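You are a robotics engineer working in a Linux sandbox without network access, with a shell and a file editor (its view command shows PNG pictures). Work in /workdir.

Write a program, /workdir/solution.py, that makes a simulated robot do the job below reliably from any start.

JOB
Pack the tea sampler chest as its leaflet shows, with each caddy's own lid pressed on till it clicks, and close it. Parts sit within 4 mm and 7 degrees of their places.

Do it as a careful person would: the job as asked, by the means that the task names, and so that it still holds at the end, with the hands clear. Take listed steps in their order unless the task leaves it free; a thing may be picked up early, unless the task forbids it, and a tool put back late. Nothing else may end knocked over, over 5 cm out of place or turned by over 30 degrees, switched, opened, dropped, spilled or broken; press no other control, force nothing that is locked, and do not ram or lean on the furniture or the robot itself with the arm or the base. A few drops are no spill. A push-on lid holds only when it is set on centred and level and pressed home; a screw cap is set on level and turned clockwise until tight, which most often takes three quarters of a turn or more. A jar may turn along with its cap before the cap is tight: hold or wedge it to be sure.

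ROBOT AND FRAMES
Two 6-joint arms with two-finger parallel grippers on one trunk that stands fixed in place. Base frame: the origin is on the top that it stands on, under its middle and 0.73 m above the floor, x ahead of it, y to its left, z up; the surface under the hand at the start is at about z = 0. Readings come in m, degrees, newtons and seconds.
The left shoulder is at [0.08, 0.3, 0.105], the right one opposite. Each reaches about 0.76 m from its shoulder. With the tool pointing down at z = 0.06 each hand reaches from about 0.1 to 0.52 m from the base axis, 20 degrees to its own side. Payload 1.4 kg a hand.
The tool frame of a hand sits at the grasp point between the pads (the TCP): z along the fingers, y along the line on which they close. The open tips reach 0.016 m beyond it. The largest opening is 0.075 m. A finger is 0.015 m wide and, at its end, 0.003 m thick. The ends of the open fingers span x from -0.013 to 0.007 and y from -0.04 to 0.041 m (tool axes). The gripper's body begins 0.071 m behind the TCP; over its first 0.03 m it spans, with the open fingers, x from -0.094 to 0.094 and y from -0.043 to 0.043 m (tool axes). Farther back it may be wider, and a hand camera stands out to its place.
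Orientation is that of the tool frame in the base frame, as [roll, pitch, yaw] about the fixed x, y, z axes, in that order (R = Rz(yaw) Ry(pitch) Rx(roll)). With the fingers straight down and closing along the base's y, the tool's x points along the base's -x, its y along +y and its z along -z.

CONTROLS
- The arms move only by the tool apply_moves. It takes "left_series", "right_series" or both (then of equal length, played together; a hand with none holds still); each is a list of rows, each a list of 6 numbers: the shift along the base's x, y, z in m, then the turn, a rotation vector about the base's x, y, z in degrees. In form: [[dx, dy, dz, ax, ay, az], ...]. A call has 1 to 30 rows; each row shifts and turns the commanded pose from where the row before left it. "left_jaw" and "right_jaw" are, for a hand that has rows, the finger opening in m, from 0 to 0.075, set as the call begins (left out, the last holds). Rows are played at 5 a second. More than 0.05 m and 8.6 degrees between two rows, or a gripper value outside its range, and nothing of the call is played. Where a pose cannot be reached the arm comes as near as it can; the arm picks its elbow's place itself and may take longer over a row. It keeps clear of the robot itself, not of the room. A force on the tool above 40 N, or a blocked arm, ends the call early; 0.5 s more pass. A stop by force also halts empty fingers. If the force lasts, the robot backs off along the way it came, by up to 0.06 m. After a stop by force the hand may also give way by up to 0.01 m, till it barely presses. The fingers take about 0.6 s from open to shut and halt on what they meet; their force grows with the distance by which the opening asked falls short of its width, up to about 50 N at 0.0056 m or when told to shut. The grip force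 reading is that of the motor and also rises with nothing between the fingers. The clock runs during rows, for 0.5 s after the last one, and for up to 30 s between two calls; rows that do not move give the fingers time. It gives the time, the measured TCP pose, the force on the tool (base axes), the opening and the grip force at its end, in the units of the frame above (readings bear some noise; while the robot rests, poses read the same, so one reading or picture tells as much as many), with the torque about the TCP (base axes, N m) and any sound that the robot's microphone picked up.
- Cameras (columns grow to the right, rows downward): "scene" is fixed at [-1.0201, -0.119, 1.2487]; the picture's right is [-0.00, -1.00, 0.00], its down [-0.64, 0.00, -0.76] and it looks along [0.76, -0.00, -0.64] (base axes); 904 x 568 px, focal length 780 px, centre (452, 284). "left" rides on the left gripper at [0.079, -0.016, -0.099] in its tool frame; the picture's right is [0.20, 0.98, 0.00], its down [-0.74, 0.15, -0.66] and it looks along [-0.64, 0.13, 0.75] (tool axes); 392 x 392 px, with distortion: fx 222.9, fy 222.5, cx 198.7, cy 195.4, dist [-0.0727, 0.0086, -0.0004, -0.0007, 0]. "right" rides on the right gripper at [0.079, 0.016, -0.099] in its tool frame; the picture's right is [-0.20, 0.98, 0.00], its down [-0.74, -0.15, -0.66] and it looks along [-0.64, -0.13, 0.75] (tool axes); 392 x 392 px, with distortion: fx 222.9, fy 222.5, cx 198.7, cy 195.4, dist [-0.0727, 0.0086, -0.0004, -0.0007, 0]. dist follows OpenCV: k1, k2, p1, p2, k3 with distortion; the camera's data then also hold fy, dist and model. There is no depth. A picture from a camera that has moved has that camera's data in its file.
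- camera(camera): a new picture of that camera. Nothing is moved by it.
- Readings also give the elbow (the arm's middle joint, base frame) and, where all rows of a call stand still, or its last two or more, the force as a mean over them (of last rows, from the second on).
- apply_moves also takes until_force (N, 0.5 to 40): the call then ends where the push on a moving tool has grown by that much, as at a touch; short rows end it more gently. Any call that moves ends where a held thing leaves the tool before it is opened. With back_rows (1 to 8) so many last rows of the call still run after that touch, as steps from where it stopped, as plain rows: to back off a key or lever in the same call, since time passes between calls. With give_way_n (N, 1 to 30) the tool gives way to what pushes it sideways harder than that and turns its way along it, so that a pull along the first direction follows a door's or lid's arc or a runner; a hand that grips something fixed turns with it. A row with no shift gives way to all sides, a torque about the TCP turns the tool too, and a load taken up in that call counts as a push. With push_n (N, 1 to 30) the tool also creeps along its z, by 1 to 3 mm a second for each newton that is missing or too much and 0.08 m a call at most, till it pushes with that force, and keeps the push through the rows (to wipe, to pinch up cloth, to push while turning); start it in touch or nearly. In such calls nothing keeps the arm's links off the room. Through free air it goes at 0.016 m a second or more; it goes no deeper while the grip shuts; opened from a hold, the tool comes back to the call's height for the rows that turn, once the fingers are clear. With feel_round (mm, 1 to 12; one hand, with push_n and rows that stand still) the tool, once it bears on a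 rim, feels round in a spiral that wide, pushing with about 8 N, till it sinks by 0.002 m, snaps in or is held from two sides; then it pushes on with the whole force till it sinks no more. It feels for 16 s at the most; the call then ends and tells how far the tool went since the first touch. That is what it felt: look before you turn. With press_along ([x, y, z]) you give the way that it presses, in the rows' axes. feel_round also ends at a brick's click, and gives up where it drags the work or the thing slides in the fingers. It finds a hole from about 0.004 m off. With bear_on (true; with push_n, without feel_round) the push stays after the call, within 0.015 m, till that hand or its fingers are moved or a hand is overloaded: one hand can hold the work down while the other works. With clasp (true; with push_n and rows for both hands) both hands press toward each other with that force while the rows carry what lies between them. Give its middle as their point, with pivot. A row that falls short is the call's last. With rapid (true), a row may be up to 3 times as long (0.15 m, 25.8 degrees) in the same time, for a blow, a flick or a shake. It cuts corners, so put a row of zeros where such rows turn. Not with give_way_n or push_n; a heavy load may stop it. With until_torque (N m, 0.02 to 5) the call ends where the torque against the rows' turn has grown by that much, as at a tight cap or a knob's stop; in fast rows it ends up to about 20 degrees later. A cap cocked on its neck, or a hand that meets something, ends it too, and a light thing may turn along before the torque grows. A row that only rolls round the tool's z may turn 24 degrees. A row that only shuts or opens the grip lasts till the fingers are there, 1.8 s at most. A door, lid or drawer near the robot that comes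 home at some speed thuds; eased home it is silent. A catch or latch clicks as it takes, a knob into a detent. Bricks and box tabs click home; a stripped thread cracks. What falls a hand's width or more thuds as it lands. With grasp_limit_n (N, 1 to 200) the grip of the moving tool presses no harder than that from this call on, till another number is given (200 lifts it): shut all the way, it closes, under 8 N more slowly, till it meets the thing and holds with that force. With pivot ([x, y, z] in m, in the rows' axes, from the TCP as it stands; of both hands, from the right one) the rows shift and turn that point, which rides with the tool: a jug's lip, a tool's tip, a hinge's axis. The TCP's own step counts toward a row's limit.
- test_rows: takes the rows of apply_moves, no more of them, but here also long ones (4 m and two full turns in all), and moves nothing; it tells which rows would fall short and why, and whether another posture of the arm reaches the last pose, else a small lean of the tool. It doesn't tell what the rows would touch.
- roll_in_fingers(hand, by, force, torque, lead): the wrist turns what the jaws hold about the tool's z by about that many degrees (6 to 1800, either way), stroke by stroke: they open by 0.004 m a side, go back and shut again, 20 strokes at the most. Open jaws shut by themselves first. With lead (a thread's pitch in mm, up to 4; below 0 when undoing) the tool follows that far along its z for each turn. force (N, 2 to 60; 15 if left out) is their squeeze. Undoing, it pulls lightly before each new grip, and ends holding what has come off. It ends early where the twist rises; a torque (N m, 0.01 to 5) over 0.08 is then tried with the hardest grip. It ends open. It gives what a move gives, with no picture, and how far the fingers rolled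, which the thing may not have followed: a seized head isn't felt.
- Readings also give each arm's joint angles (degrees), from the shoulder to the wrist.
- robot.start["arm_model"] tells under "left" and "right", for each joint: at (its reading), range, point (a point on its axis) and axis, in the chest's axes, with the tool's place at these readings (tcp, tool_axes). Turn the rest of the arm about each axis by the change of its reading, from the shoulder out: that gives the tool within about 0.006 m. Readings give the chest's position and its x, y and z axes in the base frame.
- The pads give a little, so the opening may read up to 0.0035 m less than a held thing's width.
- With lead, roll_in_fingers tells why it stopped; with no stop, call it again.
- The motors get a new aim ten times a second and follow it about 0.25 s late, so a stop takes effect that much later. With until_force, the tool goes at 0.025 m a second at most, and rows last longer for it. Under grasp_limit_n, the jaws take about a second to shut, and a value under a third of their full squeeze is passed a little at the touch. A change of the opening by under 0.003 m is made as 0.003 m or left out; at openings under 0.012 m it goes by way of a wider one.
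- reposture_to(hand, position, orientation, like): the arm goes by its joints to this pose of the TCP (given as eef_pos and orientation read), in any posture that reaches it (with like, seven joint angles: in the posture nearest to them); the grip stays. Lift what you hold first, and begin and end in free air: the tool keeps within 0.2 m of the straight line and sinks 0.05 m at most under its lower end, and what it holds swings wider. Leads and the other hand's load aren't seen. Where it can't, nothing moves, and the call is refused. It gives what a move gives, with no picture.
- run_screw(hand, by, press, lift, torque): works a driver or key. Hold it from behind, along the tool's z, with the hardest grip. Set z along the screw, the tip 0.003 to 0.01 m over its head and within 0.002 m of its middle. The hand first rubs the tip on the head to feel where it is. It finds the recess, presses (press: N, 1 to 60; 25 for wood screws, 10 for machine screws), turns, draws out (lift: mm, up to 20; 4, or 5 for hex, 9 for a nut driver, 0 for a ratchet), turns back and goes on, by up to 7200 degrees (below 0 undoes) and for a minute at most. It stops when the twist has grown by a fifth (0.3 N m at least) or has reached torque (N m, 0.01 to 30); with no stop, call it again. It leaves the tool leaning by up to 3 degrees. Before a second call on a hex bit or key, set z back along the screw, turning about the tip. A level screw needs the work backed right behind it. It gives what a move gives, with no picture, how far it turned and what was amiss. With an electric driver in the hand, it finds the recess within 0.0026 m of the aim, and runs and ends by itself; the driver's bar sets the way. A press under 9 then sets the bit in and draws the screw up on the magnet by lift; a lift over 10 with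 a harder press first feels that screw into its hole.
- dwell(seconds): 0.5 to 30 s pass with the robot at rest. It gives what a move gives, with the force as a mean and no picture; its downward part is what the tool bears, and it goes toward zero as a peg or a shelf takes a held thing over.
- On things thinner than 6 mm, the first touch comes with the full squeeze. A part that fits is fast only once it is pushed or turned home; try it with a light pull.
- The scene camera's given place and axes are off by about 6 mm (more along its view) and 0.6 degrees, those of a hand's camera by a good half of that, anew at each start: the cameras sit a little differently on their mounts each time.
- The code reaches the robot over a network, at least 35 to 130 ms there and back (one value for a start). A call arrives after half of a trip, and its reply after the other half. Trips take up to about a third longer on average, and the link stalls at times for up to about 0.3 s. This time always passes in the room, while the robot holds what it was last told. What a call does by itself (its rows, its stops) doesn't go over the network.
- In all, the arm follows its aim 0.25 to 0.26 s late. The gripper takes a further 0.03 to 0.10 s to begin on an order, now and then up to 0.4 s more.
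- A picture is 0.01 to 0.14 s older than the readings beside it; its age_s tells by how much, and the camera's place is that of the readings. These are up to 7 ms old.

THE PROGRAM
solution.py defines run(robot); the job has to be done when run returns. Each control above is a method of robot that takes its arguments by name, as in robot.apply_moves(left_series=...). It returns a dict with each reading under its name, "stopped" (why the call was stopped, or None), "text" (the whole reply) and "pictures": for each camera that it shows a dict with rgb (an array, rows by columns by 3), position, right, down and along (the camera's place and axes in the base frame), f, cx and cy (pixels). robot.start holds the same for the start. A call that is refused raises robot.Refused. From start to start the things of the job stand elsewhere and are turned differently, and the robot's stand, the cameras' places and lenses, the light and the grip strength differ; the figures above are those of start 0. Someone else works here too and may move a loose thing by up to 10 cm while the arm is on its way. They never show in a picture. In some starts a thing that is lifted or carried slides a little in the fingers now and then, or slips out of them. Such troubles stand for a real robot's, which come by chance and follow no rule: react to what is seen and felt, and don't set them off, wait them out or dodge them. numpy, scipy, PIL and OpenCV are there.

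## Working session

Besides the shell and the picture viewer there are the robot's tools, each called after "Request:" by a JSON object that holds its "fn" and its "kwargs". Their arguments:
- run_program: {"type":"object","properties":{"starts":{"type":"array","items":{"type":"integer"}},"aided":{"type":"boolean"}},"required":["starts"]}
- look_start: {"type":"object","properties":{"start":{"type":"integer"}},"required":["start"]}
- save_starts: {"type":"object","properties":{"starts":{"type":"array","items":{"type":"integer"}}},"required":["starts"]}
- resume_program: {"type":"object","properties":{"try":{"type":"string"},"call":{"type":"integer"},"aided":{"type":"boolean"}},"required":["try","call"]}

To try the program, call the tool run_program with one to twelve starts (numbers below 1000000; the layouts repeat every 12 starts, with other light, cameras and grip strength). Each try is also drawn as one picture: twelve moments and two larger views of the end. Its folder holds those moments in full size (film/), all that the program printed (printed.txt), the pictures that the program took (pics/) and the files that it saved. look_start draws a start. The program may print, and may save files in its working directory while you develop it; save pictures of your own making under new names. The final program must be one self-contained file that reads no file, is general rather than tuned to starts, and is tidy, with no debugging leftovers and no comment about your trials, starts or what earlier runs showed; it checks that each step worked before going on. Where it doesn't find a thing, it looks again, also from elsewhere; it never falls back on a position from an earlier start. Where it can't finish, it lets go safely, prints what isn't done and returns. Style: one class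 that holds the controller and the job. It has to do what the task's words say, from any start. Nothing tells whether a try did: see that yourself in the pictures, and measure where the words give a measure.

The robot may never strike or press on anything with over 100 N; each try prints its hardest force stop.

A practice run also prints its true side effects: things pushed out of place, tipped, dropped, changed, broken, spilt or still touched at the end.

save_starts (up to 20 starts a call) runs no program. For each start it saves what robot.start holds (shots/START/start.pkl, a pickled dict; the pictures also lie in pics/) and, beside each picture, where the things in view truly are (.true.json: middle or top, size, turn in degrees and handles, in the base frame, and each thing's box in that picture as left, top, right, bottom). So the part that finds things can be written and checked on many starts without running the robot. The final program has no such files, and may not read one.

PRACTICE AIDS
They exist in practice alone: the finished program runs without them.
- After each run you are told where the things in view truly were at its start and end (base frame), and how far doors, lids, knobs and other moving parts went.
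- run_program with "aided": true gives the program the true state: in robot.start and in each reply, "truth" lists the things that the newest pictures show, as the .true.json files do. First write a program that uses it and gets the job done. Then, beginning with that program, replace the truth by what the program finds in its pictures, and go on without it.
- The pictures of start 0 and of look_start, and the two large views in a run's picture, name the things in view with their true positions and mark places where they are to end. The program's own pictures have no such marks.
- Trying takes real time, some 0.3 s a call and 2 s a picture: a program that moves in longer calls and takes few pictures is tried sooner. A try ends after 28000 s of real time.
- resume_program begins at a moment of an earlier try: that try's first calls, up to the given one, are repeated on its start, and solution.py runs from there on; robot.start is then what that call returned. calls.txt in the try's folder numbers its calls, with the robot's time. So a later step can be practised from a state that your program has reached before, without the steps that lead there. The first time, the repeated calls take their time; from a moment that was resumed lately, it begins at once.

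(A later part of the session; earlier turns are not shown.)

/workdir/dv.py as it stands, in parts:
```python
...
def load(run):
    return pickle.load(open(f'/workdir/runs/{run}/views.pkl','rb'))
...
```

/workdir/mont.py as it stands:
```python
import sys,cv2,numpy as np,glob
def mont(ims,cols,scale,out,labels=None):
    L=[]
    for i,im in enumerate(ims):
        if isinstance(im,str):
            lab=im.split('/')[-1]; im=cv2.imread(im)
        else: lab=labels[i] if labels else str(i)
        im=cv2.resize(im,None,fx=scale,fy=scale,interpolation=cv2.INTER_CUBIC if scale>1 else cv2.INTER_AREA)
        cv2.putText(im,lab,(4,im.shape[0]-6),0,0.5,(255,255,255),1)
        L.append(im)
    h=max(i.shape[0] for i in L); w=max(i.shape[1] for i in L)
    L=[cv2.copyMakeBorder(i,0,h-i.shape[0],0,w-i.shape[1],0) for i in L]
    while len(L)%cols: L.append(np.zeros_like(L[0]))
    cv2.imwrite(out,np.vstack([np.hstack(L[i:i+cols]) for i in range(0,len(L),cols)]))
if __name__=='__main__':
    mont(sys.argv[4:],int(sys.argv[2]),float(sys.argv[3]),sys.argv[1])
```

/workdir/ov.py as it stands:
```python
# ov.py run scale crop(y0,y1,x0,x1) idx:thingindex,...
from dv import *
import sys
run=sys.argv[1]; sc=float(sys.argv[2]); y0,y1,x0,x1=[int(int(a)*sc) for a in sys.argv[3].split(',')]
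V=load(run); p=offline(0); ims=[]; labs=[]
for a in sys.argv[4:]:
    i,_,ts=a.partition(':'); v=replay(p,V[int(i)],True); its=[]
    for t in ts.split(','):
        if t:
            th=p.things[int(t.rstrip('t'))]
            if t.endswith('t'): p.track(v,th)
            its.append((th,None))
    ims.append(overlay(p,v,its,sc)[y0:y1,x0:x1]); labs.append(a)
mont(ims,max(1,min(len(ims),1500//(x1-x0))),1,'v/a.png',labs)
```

```bash
cd /workdir && python - <<'E'
import pickle,numpy as np
for run,n0 in (('020_start30',101),('020_start32',126),('012_start14',81)):
    L=pickle.load(open(f'runs/{run}/log.pkl','rb'))
    for n,name,k,r in L:
        if n0-2<=n<=n0+1 and name!='camera':
            print(run,n,r['t'],len(k['right_series']),r['right_eef_pos'],r['right_orientation'],r['right_finger_gap'],r.get('heard'),(r['stopped'] or '')[:20])
            if n==n0: print((np.cumsum(k['right_series'],0)[:11,:3]*1000).round().T); print(r['stopped'])
V=pickle.load(open('runs/020_start30/views.pkl','rb'))
print([t for t in V[32]['truth'] if 'small black' in t['name']])
E
python ov.py 020_start30 1.2 0,300,0,392 31 32 33 34 38 39
```

```text
020_start30 99 210.9 3 [0.2106, -0.0108, 0.0497] [-178.1, -1.7, -157.1] 0.0432 None 
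020_start30 100 213.5 10 [0.2122, -0.011, 0.1146] [-177.8, -1.6, -157.1] 0.0432 None 
020_start30 101 216.5 17 [0.3125, -0.1033, 0.1321] [-178.6, -0.6, 168.8] 0.0015 None stopped in row 9 (ri
[[  -0.   -0.   -0.   11.   29.   49.   71.   92.  112.  128.  141.]
 [   1.    1.    0.  -10.  -22.  -38.  -59.  -83. -111. -140. -169.]
 [   5.   16.   21.   18.   18.   17.   17.   17.   16.   16.   16.]]
stopped in row 9 (right hand): the held thing left the tool; the commanded pose is now the measured one
020_start30 102 218.0 3 [0.3125, -0.103, 0.1321] [-178.6, -0.6, 168.8] 0.0701 None 
020_start32 125 261.9 3 [0.3236, -0.0517, 0.0464] [-178.9, 0.3, 149.7] 0.0436 None 
020_start32 126 263.7 10 [0.3233, -0.0516, 0.0876] [-179.0, 0.4, 150.1] 0.0221 None stopped in row 6 (ri
[[ 3.  3.  3.  2.  2.  2.  2.  2.  2.  2.]
 [ 2.  2.  1.  1.  1.  1.  1.  1.  0.  0.]
 [11. 16. 23. 32. 42. 52. 61. 69. 73. 75.]]
stopped in row 6 (right hand): the held thing left the tool; the commanded pose is now the measured one
020_start32 127 268.3 20 [0.2741, -0.2656, 0.1175] [-178.7, -1.2, -163.3] 0.0 None 
012_start14 79 179.9 3 [0.0927, -0.1493, 0.0382] [179.8, 3.6, -41.8] 0.0033 None 
012_start14 80 181.9 7 [0.0933, -0.1484, 0.0841] [-179.6, 4.0, -41.4] 0.0033 None 
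012_start14 81 184.4 24 [0.1583, -0.1197, 0.1329] [-179.7, 3.5, -75.3] 0.0 thud stopped in row 9 (ri
[[ 0.  0.  0.  8. 20. 37. 47. 57. 69. 82. 96.]
 [ 0. -0. -0.  8. 14. 21. 25. 28. 30. 33. 33.]
 [10. 29. 35. 38. 41. 44. 45. 46. 47. 48. 48.]]
stopped in row 9 (right hand): the held thing left the tool; the commanded pose is now the measured one
[{'name': 'small black caddy', 'centre': [0.183, -0.051, 0.022], 'size': [0.044, 0.044, 0.055], 'yaw': -9.0, 'tilt': 90, 'foot_top_z': [0.0, 0.044]}]
```

View /workdir/v/a.png

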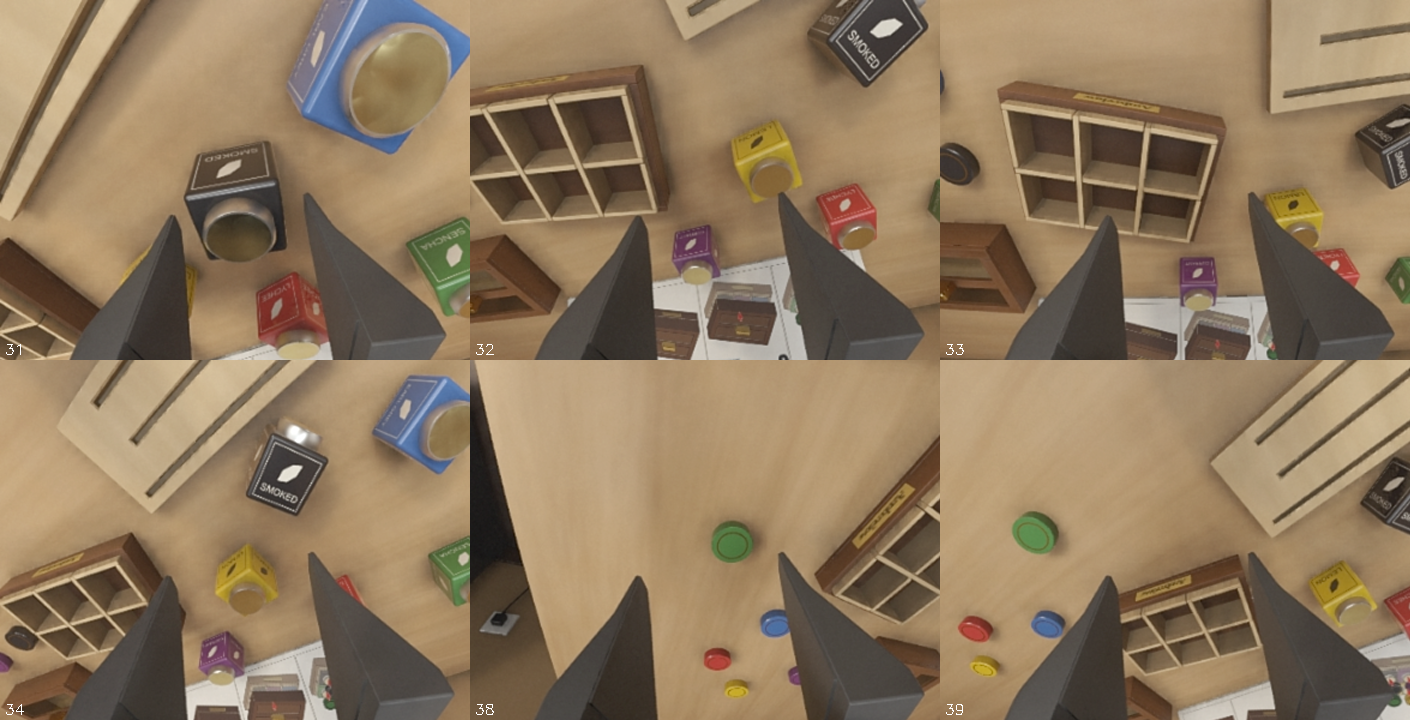

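```bash
cd /workdir && ls && wc -l packer.py dev.py dv.py && sed -n 1,330p packer.py
```

```text
__pycache__
cal5.pkl
dev.py
dv.py
edge.py
mont.py
moved.py
ov.py
packer.py
packer_v1.py
pics
res.pkl
runs
shots
solution.py
start0
stub.sh
t1.py
t10.py
t11.py
t12.py
t13.py
t14.py
t15.py
t16.py
t17.py
t18.py
t19.py
t2.py
t20.py
t21.py
t22.py
t23.py
t24.py
t3.py
t30.py
t31.py
t32.py
t33.py
t34.py
t35.py
t36.py
t37.py
t38.py
t4.py
t5.py
t6.py
t7.py
t8.py
t9.py
v
vis.py
 1321 packer.py
   89 dev.py
  100 dv.py
 1510 total
"""Packs the tea sampler chest: dividers, caddies, caddy lids, chest lid.

Every part is located by fitting its edges in the pictures of a hand camera.  The same fits
calibrate the arms, whose readings are off by some millimetres and degrees.  Poses are 4 x 4
matrices in metres, shapes are written in millimetres.
"""
from types import SimpleNamespace

import cv2
import numpy as np
from numpy.linalg import inv, norm
from scipy.linalg import eigh
from scipy.spatial import ConvexHull
from scipy.spatial.transform import Rotation

MM = 1e-3
DEG = np.pi / 180
MM_DEG = np.array([MM] * 3 + [DEG] * 3)

# Arm: joint limits, dead band from friction and stiffness (N m / rad) of the six joints.
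LOWER = np.array([-140, -84, 12, -85, -80, -114]) * DEG
UPPER = np.array([140, 112, 170, 85.5, 80, 114]) * DEG
DEAD_BAND = np.array([0.12, 0.6, 0.45, 0.3, 0.2, 0.3]) * DEG
DRIFT = np.array([3, 3, 3, 0.7, 0.7, 0.7]) * MM_DEG
STIFFNESS = np.array([80, 80, 80, 10, 10, 10.0])
WRIST_TO_TCP = np.array([0.044, 0, 0.1663])
TRAVEL_HEIGHT = 0.088
PINCH = 0.009
OUT_OF_REACH = -1000
LEAFLET_LEAN, WALL_BEHIND = 26 * DEG, 135
# Posts of the hands, by direction from the arm's foot (degrees, to its inner side) and distance.
PARKED = {'right': (-15, 0.2, 0.125), 'left': (5, 0.14, 0.125)}
SWEEP = {'right': (-60, 70), 'left': (5, 70)}
SURVEY = {'right': [(10, 0.35, 0), (-15, 0.35, 0), (-38, 0.33, 0), (-20, 0.18, 0), (20, 0.18, 0),
                    (60, 0.17, 0), (62, 0.31, 0), (35, 0.31, 0)],
          'left': [(20, 0.17, 0), (60, 0.17, 0), (55, 0.28, 0)]}
# Views of the chest: distance before its middle, turn of the hand (None: facing it), height and tilt.
CHEST_VIEWS = [(0.06, None, 0.12, 0), (0, -85, 0.1, 0), (0, 0, 0.14, 0), (0, 85, 0.1, 0), (0.03, None, 0.09, 25)]
RACK_HEIGHT, RACK_PITCH = 0.014, 0.033
FINGERS_DOWN = np.diag([-1.0, 1, -1])
CAMERA_MOUNT = {'right': [79, 16.2, -99.2, -29.48, -36.24, 96.78],
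                'left': [79, -16.2, -99.2, -34.36, -27.96, 74.73]}

# Calibration of an arm, in mm and degrees: joint offsets, sag of joints 2 to 5, play of joint 1,
# shift and turn of the camera on its mount, of the arm's foot, and of the tool in this posture.
CALIBRATION = np.r_[np.zeros(6), 0.38, 0.35, -0.9, -0.8, 0.12, np.zeros(10), -0.4, np.zeros(7)]
CALIBRATION_SPREAD = np.r_[0.7, 0.7, 0.7, 2.5, 2, 2.5, 0.2, 0.3, 0.3, 0.4, 0.03,
                           3, 3, 3, 0.3, 0.3, 0.3, 3, 3, 2, 0.2, 0.3, 0.5,
                           0.4, 0.4, 0.4, 0.1, 0.1, 0.1]

# How an edge shows: its inner side is paler, darker or painted, it is any step, or a thin line.
PALE, DARK, PAINT, STEP, LINE = range(5)
# The paints in RGB, in a light in which the table looks like TABLE.
TABLE = np.array([160, 120, 82.0])
PAINTS = {'red': [170, 42, 38], 'yellow': [176, 136, 26], 'green': [66, 102, 40],
          'blue': [52, 84, 134], 'purple': [104, 42, 92], 'black': [50, 42, 40]}
SURFACES = {'table': TABLE, 'shade': [110, 82, 58], 'wood': [84, 47, 28], 'paper': [165, 152, 145],
            **PAINTS, 'blue side': [98, 102, 122]}
# The leaflet's plan: each caddy's cell, in mm in the chest's frame, whose plate faces -y.
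CELLS = {'red': (-51, 25.5), 'yellow': (0, 25.5), 'green': (51, 25.5),
         'blue': (-51, -25.5), 'purple': (0, -25.5), 'black': (51, -25.5)}
# The kinds of things.  turns: like positions in a full turn; error: how well a fit tells the pose
# (mm, degrees); level and plan: the height at which it is sought from above, and nested rectangles
# (half length, half width, sign) in which its mark is or is not expected there.
KINDS = {
    'chest': SimpleNamespace(turns=2, error=[0.15, 0.15, 0.2, 0.1, 0.1, 0.07], level=40, mark='ridge', proof=300,
                             plan=[(80, 54, 0, 1), (73, 48, 0, 0), (62, 36, 0, -1)]),
    'divider': SimpleNamespace(turns=2, error=[0.3, 0.1, 0.5, 0.5, 0.3, 0.1], level=39, mark='ridge', proof=200,
                               plan=[(68, 3, 0, -1), (52, 3, 0, 1)], width=0.004, opening=0.024, slack=0.012,
                               pinch=0.022, force=40, hover=0.04, lift=0.045, steepest=20),
    'caddy': SimpleNamespace(turns=4, error=[0.4, 0.4, 0.7, 1, 1, 0.7], level=33, mark=None, proof=85,
                             plan=[(45, 45, 0, -1), (34, 34, 0, 0), (24, 24, 0, 1)], width=0.044, opening=0.066, slack=0.004,
                             pinch=0.0415, force=40, hover=0.04, lift=0.065, steepest=20),
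    'lid': SimpleNamespace(turns=24, error=[0.3, 0.3, 0.8, 2, 2, 1], level=11, mark=None, proof=50,
                           plan=[(32, 32, 0, -1), (24, 24, 0, 0), (17, 17, 0, 1)], width=0.04, opening=0.06, slack=0.005,
                           pinch=0.0095, force=35, hover=0.035, lift=0.028, steepest=25),
    'cover': SimpleNamespace(turns=2, error=[0.3, 0.3, 0.4, 0.2, 0.2, 0.1], level=30, mark='wood', proof=300,
                             plan=[(115, 90, 0, -1), (95, 70, 0, 0), (85, 60, 0, 1)], width=0.012, opening=0.04, slack=0.015,
                             pinch=0.055, force=50, hover=0.035, lift=0.05, steepest=35),
    'jaws': SimpleNamespace(turns=1, error=[0.4, 0.3, 0.5, 0.5, 0.5, 0.5])}
LEAFLET_PLAN = [(250, 40, 0, -1), (210, 20, 20, 1)]
# How far a thing may have shifted unnoticed: on the table, and in the fingers.
RESTING = np.array([4, 4, 0.2, 0.2, 0.2, 5.0])
SLIPPING = np.array([3, 0.3, 3, 1, 6, 0.7])
GRIPPED = np.array([1, 0.3, 1, 0.5, 1, 0.3])
SEATED = np.array([1.5, 1.5, 0.1, 0.2, 0.2, 2])
RELEASED = np.array([0.8, 0.8, 0.2, 0.3, 0.3, 1])
D = dict(lx=78.4, ly=52.85, t=3.6, slot=2.75, rim=30.7, floor=7.4,
         dt=1.95, dl=78.0, ds=52.0, dh=34.0, notch=2.75, nd=17.0,
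         cw=21.9, cr=3.0, ch=46.5, nr=17.0, nh=55.3, fr=15.4, lw=17.6, l0=6.0, l1=41.0,
         cap=20.0, caph=13.7, capr=1.0, ring=14.2,
         vx=85.0, vy=59.5, vh=44.0, wx=71.3, wy=45.7, bar=6.8, hx=20.0, hy=6.0, hh=66.0, vw=5.1,
         f0=8.8, f1=7.0, fz=15.0, ft=3.4, fs=0.95, fo=9.25, fn=5.0, fg=-0.55, fi=3.6)


class TeaChestPacker:
    """The controller of the two arms, and the job."""

    def __init__(self, robot):
        self.robot, self.done, self.heard = robot, 0, ''
        self.state = np.zeros(0)
        self.covariance = np.zeros((0, 0))
        self.arms = {}
        for side, sign in (('right', 1), ('left', -1)):
            self.arms[side] = SimpleNamespace(
                side=side, sign=sign, foot=np.array([0.06, -0.3 * sign]), joints=None, play=0.0, held=None, parked=False,
                heading=np.zeros(6), last_look=np.zeros(6),
                slot=self.add_unknowns(CALIBRATION, CALIBRATION_SPREAD))
        self.right, self.left = self.arms['right'], self.arms['left']
        self.take_readings(robot.start)
        for arm in self.arms.values():
            arm.command = self.forward(arm, arm.joints)
        self.things, self.nothing = [], self.add_unknowns(np.zeros(6), np.zeros(6))
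        self.chest = self.add_thing('chest', 'chest', self.chest_shape())
        self.dividers = [self.add_thing('long divider', 'divider', self.divider_shape(D['dl']))]
        self.dividers += [self.add_thing('short divider', 'divider', self.divider_shape(D['ds']))
                          for _ in range(2)]
        self.caddies = {colour: self.add_thing(colour + ' caddy', 'caddy', self.caddy_shape(), colour)
                        for colour in CELLS}
        self.lids = {colour: self.add_thing(colour + ' lid', 'lid', self.lid_shape(), colour)
                     for colour in CELLS}
        self.cover = self.add_thing('chest lid', 'cover', self.cover_shape())
        self.fixtures = [self.box((-22, 22), (-22, 22), (0, 900)), self.box((-50, 50), (-50, 50), (0, 70))]
        self.fixtures += [self.box((-10, 120), (y - 100, y + 100), (0, 25)) for y in (-300, 300)]

    # ------------------------------------------------------------------ poses

    @staticmethod
    def pose(rotation=np.eye(3), position=(0, 0, 0)):
        result = np.eye(4)
        result[:3, :3], result[:3, 3] = rotation, position
        return result

    def motion(self, vector):
        """The pose of a shift followed by a rotation vector."""
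        vector = np.asarray(vector, float)
        return self.pose(cv2.Rodrigues(vector[3:])[0], vector[:3])

    @staticmethod
    def vector(pose):
        return np.r_[pose[:3, 3], Rotation.from_matrix(pose[:3, :3]).as_rotvec()]

    def flat(self, x=0.0, y=0.0, z=0.0, yaw=0.0):
        return self.motion([x, y, z, 0, 0, yaw])

    @staticmethod
    def carry(pose, points):
        return np.asarray(points) @ pose[:3, :3].T + pose[:3, 3]

    @staticmethod
    def yaw_of(pose):
        return np.arctan2(pose[1, 0], pose[0, 0])

    @staticmethod
    def turn(axis, angle):
        return cv2.Rodrigues(np.eye(3)[axis] * angle)[0]

    def hand_pose(self, position, yaw, tilt=0.0):
        """Fingers down, the camera looking along yaw; a tilt points the fingers that way too."""
        return self.pose(self.turn(2, yaw) @ self.turn(1, -tilt) @ FINGERS_DOWN, position)

    # ------------------------------------------------------------------ arm model

    def forward(self, arm, joints):
        """The tool's pose by the arm's drawing."""
        forearm = joints[1] + joints[2] - np.pi / 2
        pitch = forearm + joints[3] - np.pi / 2
        out = (0.02 + 0.264 * np.sin(joints[1]) + 0.245 * np.cos(forearm)
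               + 0.06 * np.sin(forearm) - 0.074 * np.sin(pitch))
        height = (0.105 + 0.264 * np.cos(joints[1]) - 0.245 * np.sin(forearm)
                  + 0.06 * np.cos(forearm) - 0.074 * np.cos(pitch))
        wrist = [0.06 + out * np.cos(joints[0]), -0.3 * arm.sign + out * np.sin(joints[0]), height]
        rotation = (self.turn(2, joints[0]) @ self.turn(1, pitch) @ self.turn(0, joints[4])
                    @ self.turn(2, joints[5]) @ FINGERS_DOWN)
        return self.pose(rotation, wrist + rotation @ WRIST_TO_TCP)

    def inverse(self, arm, pose):
        """The joints for a pose by the arm's drawing, whatever their limits."""
        x, y, z = pose[:3, 3] - pose[:3, :3] @ WRIST_TO_TCP - [0.06, -0.3 * arm.sign, 0.105]
        azimuth = np.arctan2(y, x)
        local = self.turn(2, -azimuth) @ pose[:3, :3] @ FINGERS_DOWN
        pitch = np.arctan2(local[0, 2], local[2, 2])
        out, up = np.hypot(x, y) - 0.02 + 0.074 * np.sin(pitch), z + 0.074 * np.cos(pitch)
        span, lower, upper = np.hypot(out, up), np.hypot(0.245, 0.06), 0.264
        at_shoulder = np.arccos(np.clip((upper**2 + span**2 - lower**2) / (2 * upper * span), -1, 1))
        at_elbow = np.arccos(np.clip((upper**2 + lower**2 - span**2) / (2 * upper * lower), -1, 1))
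        shoulder = np.arctan2(out, up) - at_shoulder
        elbow = np.pi - at_elbow + np.arctan2(0.06, 0.245)
        return np.array([azimuth, shoulder, elbow, pitch - shoulder - elbow + np.pi,
                         -np.arcsin(local[1, 2]), np.arctan2(local[1, 0], local[1, 1])])

    def jacobian(self, arm, joints):
        here = self.forward(arm, joints)
        return np.array([self.difference(self.forward(arm, joints + step), here) / 1e-6
                         for step in 1e-6 * np.eye(6)]).T

    @staticmethod
    def difference(pose, origin):
        """Shift and rotation vector from origin to pose, in base axes."""
        turn = Rotation.from_matrix(pose[:3, :3] @ origin[:3, :3].T).as_rotvec()
        return np.r_[pose[:3, 3] - origin[:3, 3], turn]

    def displaced(self, pose, step):
        """A pose after a shift and a turn about its own origin, both in base axes."""
        return self.pose(self.motion(step)[:3, :3] @ pose[:3, :3], pose[:3, 3] + step[:3])

    @staticmethod
    def joint_errors(calibration, joints, play):
        """How far the links stand from their motors' readings."""
        loads = [np.sin(joints[1]), np.cos(joints[1] + joints[2] - 1.81) - 1,
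                 -np.sin(joints[1:4].sum()), np.sin(joints[4])]
        return (calibration[:6] + np.r_[-calibration[10] * play, calibration[6:10] * loads, 0]) * DEG

    def tool(self, arm, joints=None, calibration=None):
        """The tool's true pose, as far as the arm is calibrated."""
        joints = arm.joints if joints is None else joints
        calibration = self.state[arm.slot] if calibration is None else calibration
        true_joints = joints + self.joint_errors(calibration, joints, arm.play)
        return (self.motion(calibration[17:23] * MM_DEG) @ self.forward(arm, true_joints)
                @ self.motion(calibration[23:] * MM_DEG))

    def mount(self, arm, calibration=None):
        """The camera's pose in the tool frame."""
        calibration = self.state[arm.slot] if calibration is None else calibration
        return (self.motion(CAMERA_MOUNT[arm.side] * MM_DEG)
                @ self.motion(calibration[11:17] * MM_DEG))

    def solve(self, arm, pose):
        """The joint readings at which the tool truly has this pose."""
        calibration = self.state[arm.slot]
        true_joints = self.inverse(arm, inv(self.motion(calibration[17:23] * MM_DEG)) @ pose
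                                   @ inv(self.motion(calibration[23:] * MM_DEG)))
        joints = true_joints - self.joint_errors(calibration, true_joints, arm.play)
        joints = true_joints - self.joint_errors(calibration, joints, arm.play)
        swing = joints[0] - arm.joints[0]
        if abs(swing) > 0.04 * DEG:
            joints[0] += (np.sign(swing) - arm.play) * calibration[10] * DEG
        return joints

    def margin(self, arm, pose):
        """The least distance of a joint from its limit at this pose; negative out of reach."""
        joints = self.solve(arm, pose)
        if joints[2] < 15 * DEG:
            return -1.0
        return min((joints - LOWER).min(), (UPPER - joints).min())

    # ------------------------------------------------------------------ motion

    def take_readings(self, reply):
        for side, arm in self.arms.items():
            raw = np.array(reply[side + '_joint angles'])[[0, 1, 3, 4, 5, 6]] * DEG
            joints = (raw - [0, 0, 0, 0, np.pi / 2, 0]) * [arm.sign, 1, 1, 1, -arm.sign, -arm.sign]
            turn = Rotation.from_euler('xyz', reply[side + '_orientation'], degrees=True)
            read = self.pose(turn.as_matrix(), reply[side + '_eef_pos'])
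            weights = np.array([5, 5, 5, 1, 1, 1.0])
            rows = np.vstack([self.jacobian(arm, joints) * weights[:, None], np.eye(6)])
            miss = np.r_[self.difference(read, self.forward(arm, joints)) * weights, np.zeros(6)]
            joints += np.linalg.lstsq(rows, miss, rcond=None)[0]
            if arm.joints is not None:
                arm.play = np.clip(arm.play + (joints[0] - arm.joints[0]) / (0.12 * DEG), -1, 1)
            arm.joints = joints
            arm.gap = reply[side + '_finger_gap']
            arm.force = np.array(reply.get(side + '_mean force', reply[side + '_ft_force']))
        self.reply = reply
        self.heard += str(reply.get('heard', ''))

    def play_rows(self, arm, commands, **options):
        """Sends joint commands as rows.  Tells whether all of them were played."""
        rows, last = [], arm.command
        for joints in commands:
            goal = self.forward(arm, joints)
            step = self.difference(goal, last)
            parts = int(max(norm(step[:3]) / 0.049, norm(step[3:]) / (8.5 * DEG))) + 1
            rows += [np.r_[step[:3], step[3:] / DEG] / parts] * parts
            last = goal
        for first in range(0, len(rows), 30):
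            series = [row.tolist() for row in rows[first:first + 30]]
            reply = self.robot.apply_moves(**{arm.side + '_series': series}, **options)
            self.take_readings(reply)
            if reply['stopped'] or any('hand' in key for key in reply):
                arm.command = self.forward(arm, arm.joints)
                self.check_grip(arm)
                return False
        arm.command = last
        self.check_grip(arm)
        return True

    def check_grip(self, arm):
        """Raises LookupError if what the hand should hold is gone."""
        thing = arm.held
        if thing and arm.gap < 0.45 * KINDS[thing.kind].width:
            pose, arm.held = self.frame(thing), None
            self.attach(thing, None, self.flat(*pose[:2, 3], 0, self.yaw_of(pose)), RESTING)
            raise LookupError(f'the {thing.name} slipped out of the fingers')

    def follow(self, arm, path, touching=False, **options):
        """Leads the joints along a path, with the lead that their friction needs.

        The robot's own commanded pose drifts, which is made up for after each move in free air.
        """
        commands, last = [], arm.joints
        for joints in path:
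            moving = np.abs(joints - last) > 0.03 * DEG
            arm.heading = np.where(moving, np.sign(joints - last), arm.heading)
            last = np.where(moving, joints, last)
            commands.append(np.clip(joints + arm.heading * DEAD_BAND, LOWER - 2 * DEG, UPPER + 2 * DEG))
        done = self.play_rows(arm, commands, **options)
        if done and not touching:
            drift = self.difference(self.forward(arm, arm.joints + arm.heading * DEAD_BAND), arm.command)
            arm.command = self.displaced(arm.command, 0.4 * drift.clip(-DRIFT, DRIFT))
        return done

    def line(self, arm, start, goal, pace=0.02):
        """The joints along a straight line between two poses, by pace metres a row."""
        step = self.difference(goal, start)
        count = int(max(norm(step[:3]) / pace, norm(step[3:]) / (5 * DEG))) + 2
        shares = (1 - np.cos(np.pi * np.arange(1, count + 1) / count)) / 2
        return [self.solve(arm, self.displaced(start, step * share)) for share in shares]

    def swing(self, arm, start, goal):
        """The joints on an even turn between two poses, which takes the tool round the arm's foot."""
        first, last = self.solve(arm, start), self.solve(arm, goal)
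        count = int(max(norm(goal[:3, 3] - start[:3, 3]) / 0.03, abs(last - first).max() / (6 * DEG))) + 2
        shares = np.arange(1, count + 1) / count
        return [first + (last - first) * share for share in (shares + (1 - np.cos(np.pi * shares)) / 2) / 2]

    def move(self, arm, goal, pace=0.02, **options):
        return self.follow(arm, self.line(arm, self.tool(arm), goal, pace), **options)

    def leaned(self, arm, pose):
```

```bash
cd /workdir && cat dev.py stub.sh && cat dv.py ov.py
```

```text
# dev harness: records views, counts calls, checkpoints for resume
import sys,pickle,time,os,copy,traceback,numpy as np,cv2
sys.path.insert(0,'/workdir')
import packer as P
from packer import *
np.set_printoptions(precision=1,suppress=True,linewidth=170)
LOG=[None]
def log(*a):
    if LOG[0] is None: LOG[0]=open('dev.txt','w',buffering=1)
    print(*a,file=LOG[0])
class Tap:
    def __init__(s,robot): s.r=robot; s.start=robot.start; s.Refused=robot.Refused; s.n=0; s.truth=robot.start.get('truth'); s.log=[]; s.t=0; s.spent={}
    def __getattr__(s,name):
        f=getattr(s.r,name)
        def g(**k):
            s.n+=1; t0=time.time(); r=f(**k); s.spent[name]=s.spent.get(name,0)+time.time()-t0; s.truth=r.get('truth') or s.truth; s.t=r.get('t',s.t)
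            if 'pictures' in r and r['pictures']: s.pic=r['pictures']
            s.log.append((s.n,name,k,{a:b for a,b in r.items() if a not in('pictures','truth')}))
            odd={a:b for a,b in r.items() if a not in s.start and a not in('taken','truth','stopped') and 'mean' not in a and 'allow' not in a}
            if r.get('stopped') or odd: log('  !! #%d t%.1f'%(s.n,s.t),str(r.get('stopped'))[:70],str({a:b for a,b in odd.items() if not a.startswith('stopped')})[:200])
            return r
        return g
def snapshot(p):
    ids={id(t):i for i,t in enumerate(p.things)}
    ref=lambda o:None if o is None else o.side if hasattr(o,'joints') else ids[id(o)]
    return dict(state=p.state.copy(),cov=p.covariance.astype(np.float32) if False else p.covariance.copy(),
      things=[{**{k:copy.deepcopy(v) for k,v in vars(t).items() if k not in('shape','parent','holder','seat','handhold')},'parent':ref(t.parent)} for t in p.things],
      arms={s:{**{k:copy.deepcopy(v) for k,v in vars(a).items() if k!='held'},'held':ref(a.held)} for s,a in p.arms.items()},
      extra={k:copy.deepcopy(v) for k,v in vars(p).items() if k in('fixtures','done','order')})
def restore(p,d):
    ref=lambda o:None if o is None else p.arms[o] if isinstance(o,str) else p.things[o]
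    p.state,p.covariance=d['state'].copy(),d['cov'].astype(float)
    for t,e in zip(p.things,d['things']): vars(t).update(copy.deepcopy(e)); t.parent=ref(e['parent'])
    for s,e in d['arms'].items(): vars(p.arms[s]).update(copy.deepcopy(e)); p.arms[s].held=ref(e['held'])
    vars(p).update(copy.deepcopy(d['extra']))
def nm(t): return getattr(t,'name','jaws')
class Dev(P.TeaChestPacker):
    def __init__(s,robot):
        s.views=[]; s.marks={}; super().__init__(Tap(robot)); s.t0=time.time()
    def take_picture(s,arm):
        d=snapshot(s); v=super().take_picture(arm)
        s.views.append(dict(n=s.robot.n,side=arm.side,snap=d,pic=s.robot.pic[arm.side],truth=s.robot.truth,by=[f.name for f in traceback.extract_stack()[-5:-1]])); v.index=len(s.views)-1
        return v
    def fit_pose(s,*a): f=super().fit_pose(*a); s.fits=getattr(s,'fits',[])[-1:]+[f]; return f
    def track(s,v,t):
        b=s.seen_from(v.arm,t); ok=super().track(v,t); f=max(s.fits,key=lambda f:f.matched)
        log(f'   v{v.index} track {nm(t)} {ok} n{f.matched} s{f.share:.2f} e{f.evidence:.0f}',s.vector(inv(b)@s.seen_from(v.arm,t))/MM_DEG); return ok
    def locate(s,t,arm=None):
        log('  locate',t.name); n=len(s.views); s.limit=n+(8 if s.done else 40)
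        try: super().locate(t,arm)
        finally: s.limit=1e9
    def look_from(s,*a):
        if len(s.views)>getattr(s,'limit',1e9): raise RuntimeError('locate limit')
        return super().look_from(*a)
    def search(s,vs,t):
        ok=super().search(vs,t); log(f'   v{vs[0].index} search {t.name} {ok}',s.frame(t)[:3,3]/MM if ok else ''); return ok
    def plan(s,arm,t,*a):
        w=super().plan(arm,t,*a); getattr(s,'quiet',0) or log(f'  plan {arm.side} {t.name}',w and (w.tilt,round(w.score))); return w
    def guide(s,arm,h,seat,*w,**k):
        m=super().guide(arm,h,seat,*w,**k); log(f'   #{s.robot.n} to',np.array(w[-1][1:],float),'->',m,'F',arm.force); return m
    def push(s,arm,pose,f):
        super().push(arm,pose,f); log(f'   #{s.robot.n} push {f} ->',s.difference(s.tool(arm),pose)/MM_DEG,'F',arm.force)
    def relay(s,t,*a):
        s.quiet=True; log('  relay',t.name)
        try: super().relay(t,*a)
        finally: s.quiet=False
    def peek(s,t):
        s.take_picture(s.right); c=s.frame(t)[:2,3]
        x=min([x for x in s.robot.truth if x['name'].split()[-1]==t.name.split()[-1]],key=lambda x:norm(x['centre'][:2]-c)); log('   TRUE',x['centre'],x['yaw'],x['tilt'],x['foot_top_z'])
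    def set_jaw(s,arm,o,*a):
        super().set_jaw(arm,o,*a); log(f'   #{s.robot.n} jaw {o/MM:.0f} -> {arm.gap/MM:.1f}',s.reply[arm.side+'_finger_force'])
    def mark(s,name):
        while name in s.marks: name+='+'
        s.marks[name]=(s.robot.n,snapshot(s)); log('== %s call %d t %.0f real %.0f'%(name,s.robot.n,s.robot.t,time.time()-s.t0),{k:round(v) for k,v in s.robot.spent.items()})
    def resume(s,run,name):
        n,d=pickle.load(open(f'/workdir/runs/{run}/marks.pkl','rb'))[name]; restore(s,d); s.robot.n=n
    def save(s):
        pickle.dump(s.views,open('views.pkl','wb')); pickle.dump(s.marks,open('marks.pkl','wb')); pickle.dump(s.robot.log,open('log.pkl','wb'))
    def true(s,name):
        return [t for t in s.robot.truth or [] if t['name']==name]

def main(robot,run=None,mark=None,patch=None):
    p=Dev(robot)
    try:
        if robot.start['t']>0: p.resume(run,mark)
        if patch: patch(p)
        p.pack(); print('DONE')
    except (RuntimeError,LookupError) as e: print('FAILED',e); log('FAILED',e)
    finally: p.save()
#!/bin/bash
# stub.sh run mark 'patch body'
cat > /workdir/solution.py <<F
import sys; sys.path.insert(0,'/workdir')
from dev import *
def patch(p):
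    ${3:-pass}
def run(robot): main(robot,'$1','$2',patch)
F
# dev helpers: offline packer, overlays, dimension fits
import pickle,numpy as np,cv2,importlib,copy
import packer as P
from packer import *
from mont import mont
np.set_printoptions(precision=2,suppress=True,linewidth=170)
class Fake:
    def __init__(s,start): s.start=start; s.pic=None
    def camera(s,camera): return {'pictures':{camera:s.pic}}
def offline(start=5):
    return P.TeaChestPacker(Fake(pickle.load(open(f'/workdir/shots/{start%12}/start.pkl','rb'))))
def show(p,arm,joints,play,gap,pic):
    arm.joints,arm.play,arm.gap=joints,play,gap; p.robot.pic=pic
    v=p.take_picture(arm); v.raw=pic['rgb']; return v
def overlay(p,v,items,scale=2,crop=None,gamma=.8):
    """items: (thing,pose or None)"""
    im=cv2.resize((255*(v.raw[:,:,::-1]/255.)**gamma).astype(np.uint8),None,fx=scale,fy=scale,interpolation=cv2.INTER_CUBIC)
    cols=[(0,255,0),(255,255,0),(0,255,0),(255,0,255),(255,255,255)]
    for t,M in items:
        if M is None: M=p.seen_from(v.arm,t)
        pts,_,_,cu=p.visible_edges(v,p.assembly(t),M,p.obstacles(v,t))
        for u,c in zip((p.project(v,pts)+.5)*scale-.5,cu): cv2.circle(im,(int(u[0]*16),int(u[1]*16)),12,cols[c],-1,cv2.LINE_AA,4)
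    if crop:
        t,M=items[0]
        if M is None: M=p.seen_from(v.arm,t)
        c=(p.project(v,p.carry(M,[[0,0,t.shape.size[2]*.6 if hasattr(t.shape,'size') else 0]]))[0]*scale).astype(int); r=int(crop*scale)
        c=np.clip(c,0,im.shape[0]); im=cv2.copyMakeBorder(im,r,r,r,r,0)[c[1]:c[1]+2*r,c[0]:c[0]+2*r]
    return im
def tthing(p,name):
    w=name.split()
    if name=='sampler chest': return p.chest
    if name=='glazed chest lid': return p.cover
    if name=='long divider': return p.dividers[0]
    if name=='short divider': return p.dividers[1]
    if name.endswith('caddy lid'): return p.lids[w[0]]
    if name.endswith('caddy'): return p.caddies[w[1]]
def tpose(p,t): return p.flat(*t['centre'][:2],t['foot_top_z'][0],t['yaw']*DEG)
def cov(p,arm,t): return p.uncertainty(arm,t)
def load(run):
    return pickle.load(open(f'/workdir/runs/{run}/views.pkl','rb'))
def replay(p,V,full=False):
    e=V['snap']['arms'][V['side']]
    if full:
        import dev; dev.restore(p,V['snap'])
    return show(p,p.arms[V['side']],e['joints'],e['play'],e['gap'],V['pic'])
def mk(p,t,gap=None):
    if t.kind=='jaws': return p.jaws_shape(gap)
    if t.kind=='divider': return p.divider_shape(P.D['dl'] if 'long' in t.name else P.D['ds'])
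    return getattr(p,t.kind+'_shape')()
def adj(M):
    R=M[:3,:3]; x,y,z=M[:3,3]; K=np.array([[0,-z,y],[z,0,-x],[-y,x,0]]); return np.block([[R,K@R],[np.zeros((3,3)),R]])
def dimfit(p,obs,free,reaches=(5,4,3,2,2,2),camsd=(.5,.12),thingsd=(10,10,.3,.2,.2,10)):
    """obs: list of (view,cam pose,thing). Things' bases are changed."""
    views=list({id(v):v for v,_,_ in obs}.values()); things=list({id(t):t for _,_,t in obs}.values())
    vi={id(v):i for i,v in enumerate(views)}; ti={id(t):i for i,t in enumerate(things)}
    nd=len(free); n=nd+6*len(views)+6*len(things); x=np.zeros(n)
    pr=np.r_[np.full(nd,1/9.),np.tile(1/np.square(np.repeat(camsd,3)*MM_DEG),len(views)),np.tile(1/np.square(np.array(thingsd)*MM_DEG),len(things))]
    W={id(t):p.frame(t) for t in things}; OB={(id(v),id(t)):o for v,_,t in obs for o in [v.obst[id(t)]]}
    for R in reaches:
        A=np.diag(pr); b=-pr*x; b[:nd]=0; res=[]
        for v,C,t in obs:
            sv=slice(nd+6*vi[id(v)],nd+6*vi[id(v)]+6); st=slice(nd+6*len(views)+6*ti[id(t)],nd+6*len(views)+6*ti[id(t)]+6)
            M=p.motion(x[sv])@inv(C)@W[id(t)]@p.motion(x[st]); ob=OB[id(v),id(t)]
            t.shape=mk(p,t,v.gap); off,rows,w=p.find_edges(v,t,M,ob,R)
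            if len(off)==0: continue
            p0=p.visible_edges(v,t,M,ob)[0]; J=np.zeros((len(off),n)); ok=True
            for k,name in enumerate(free):
                P.D[name]+=1e-4; t.shape=mk(p,t,v.gap); p1=p.visible_edges(v,t,M,ob)[0]; P.D[name]-=1e-4
                if len(p1)!=len(p0): ok=False; break
                J[:,k]=(((p1-p0)@M[:3,:3])*rows[:,:3]).sum(1)/1e-4
            if not ok: continue
            J[:,sv]=rows@adj(inv(M)); J[:,st]=rows; w=w/(1+(off/(.25*R))**2)/(.25*R)**2/4
            A+=J.T@(J*w[:,None]); b+=J.T@(w*off); res.append(off[w>0])
        d=np.linalg.solve(A,b); x+=d
        for k,name in enumerate(free): P.D[name]+=d[k]
    sd=np.sqrt(np.diag(inv(A)))
    print({k:(round(float(P.D[k]),2),round(float(s),2)) for k,s in zip(free,sd)},'mad',np.median(abs(np.concatenate(res))).round(2))
    out=[]
    for v,C,t in obs:
        i=nd+6*vi[id(v)]; j=nd+6*len(views)+6*ti[id(t)]; t.shape=mk(p,t,v.gap); out.append((v,t,p.motion(x[i:i+6])@inv(C)@W[id(t)]@p.motion(x[j:j+6])))
    return out

def truths(V):
    T={}
    for v in V:
        for t in v['truth'] or []:
            k=t['name']
            if k=='short divider' and any(o['name']==k and abs(np.subtract(o['centre'],t['centre'])).max()>.01 for o in T.values() if o is T.get(k)): k+='2'
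            T.setdefault(k,t)
    return T
def errors(p,T,G=np.eye(4)):
    """estimated minus true, in the thing's frame; G: true->est"""
    out={}
    for t in p.things:
        if t.base is None: continue
        c=[x for x in T.values() if tthing(p,x['name']) is not None and tthing(p,x['name']).name==t.name]
        if not c: continue
        E=p.frame(t); M=min((G@tpose(p,x) for x in c),key=lambda M:norm(M[:2,3]-E[:2,3]))
        out[t.name+('2' if t is p.dividers[2] else '')]=p.vector(inv(p.nearest_turn(t,M,E))@E)/MM_DEG
    return out
# ov.py run scale crop(y0,y1,x0,x1) idx:thingindex,...
from dv import *
import sys
run=sys.argv[1]; sc=float(sys.argv[2]); y0,y1,x0,x1=[int(int(a)*sc) for a in sys.argv[3].split(',')]
V=load(run); p=offline(0); ims=[]; labs=[]
for a in sys.argv[4:]:
    i,_,ts=a.partition(':'); v=replay(p,V[int(i)],True); its=[]
    for t in ts.split(','):
        if t:
            th=p.things[int(t.rstrip('t'))]
            if t.endswith('t'): p.track(v,th)
            its.append((th,None))
    ims.append(overlay(p,v,its,sc)[y0:y1,x0:x1]); labs.append(a)
mont(ims,max(1,min(len(ims),1500//(x1-x0))),1,'v/a.png',labs)
```

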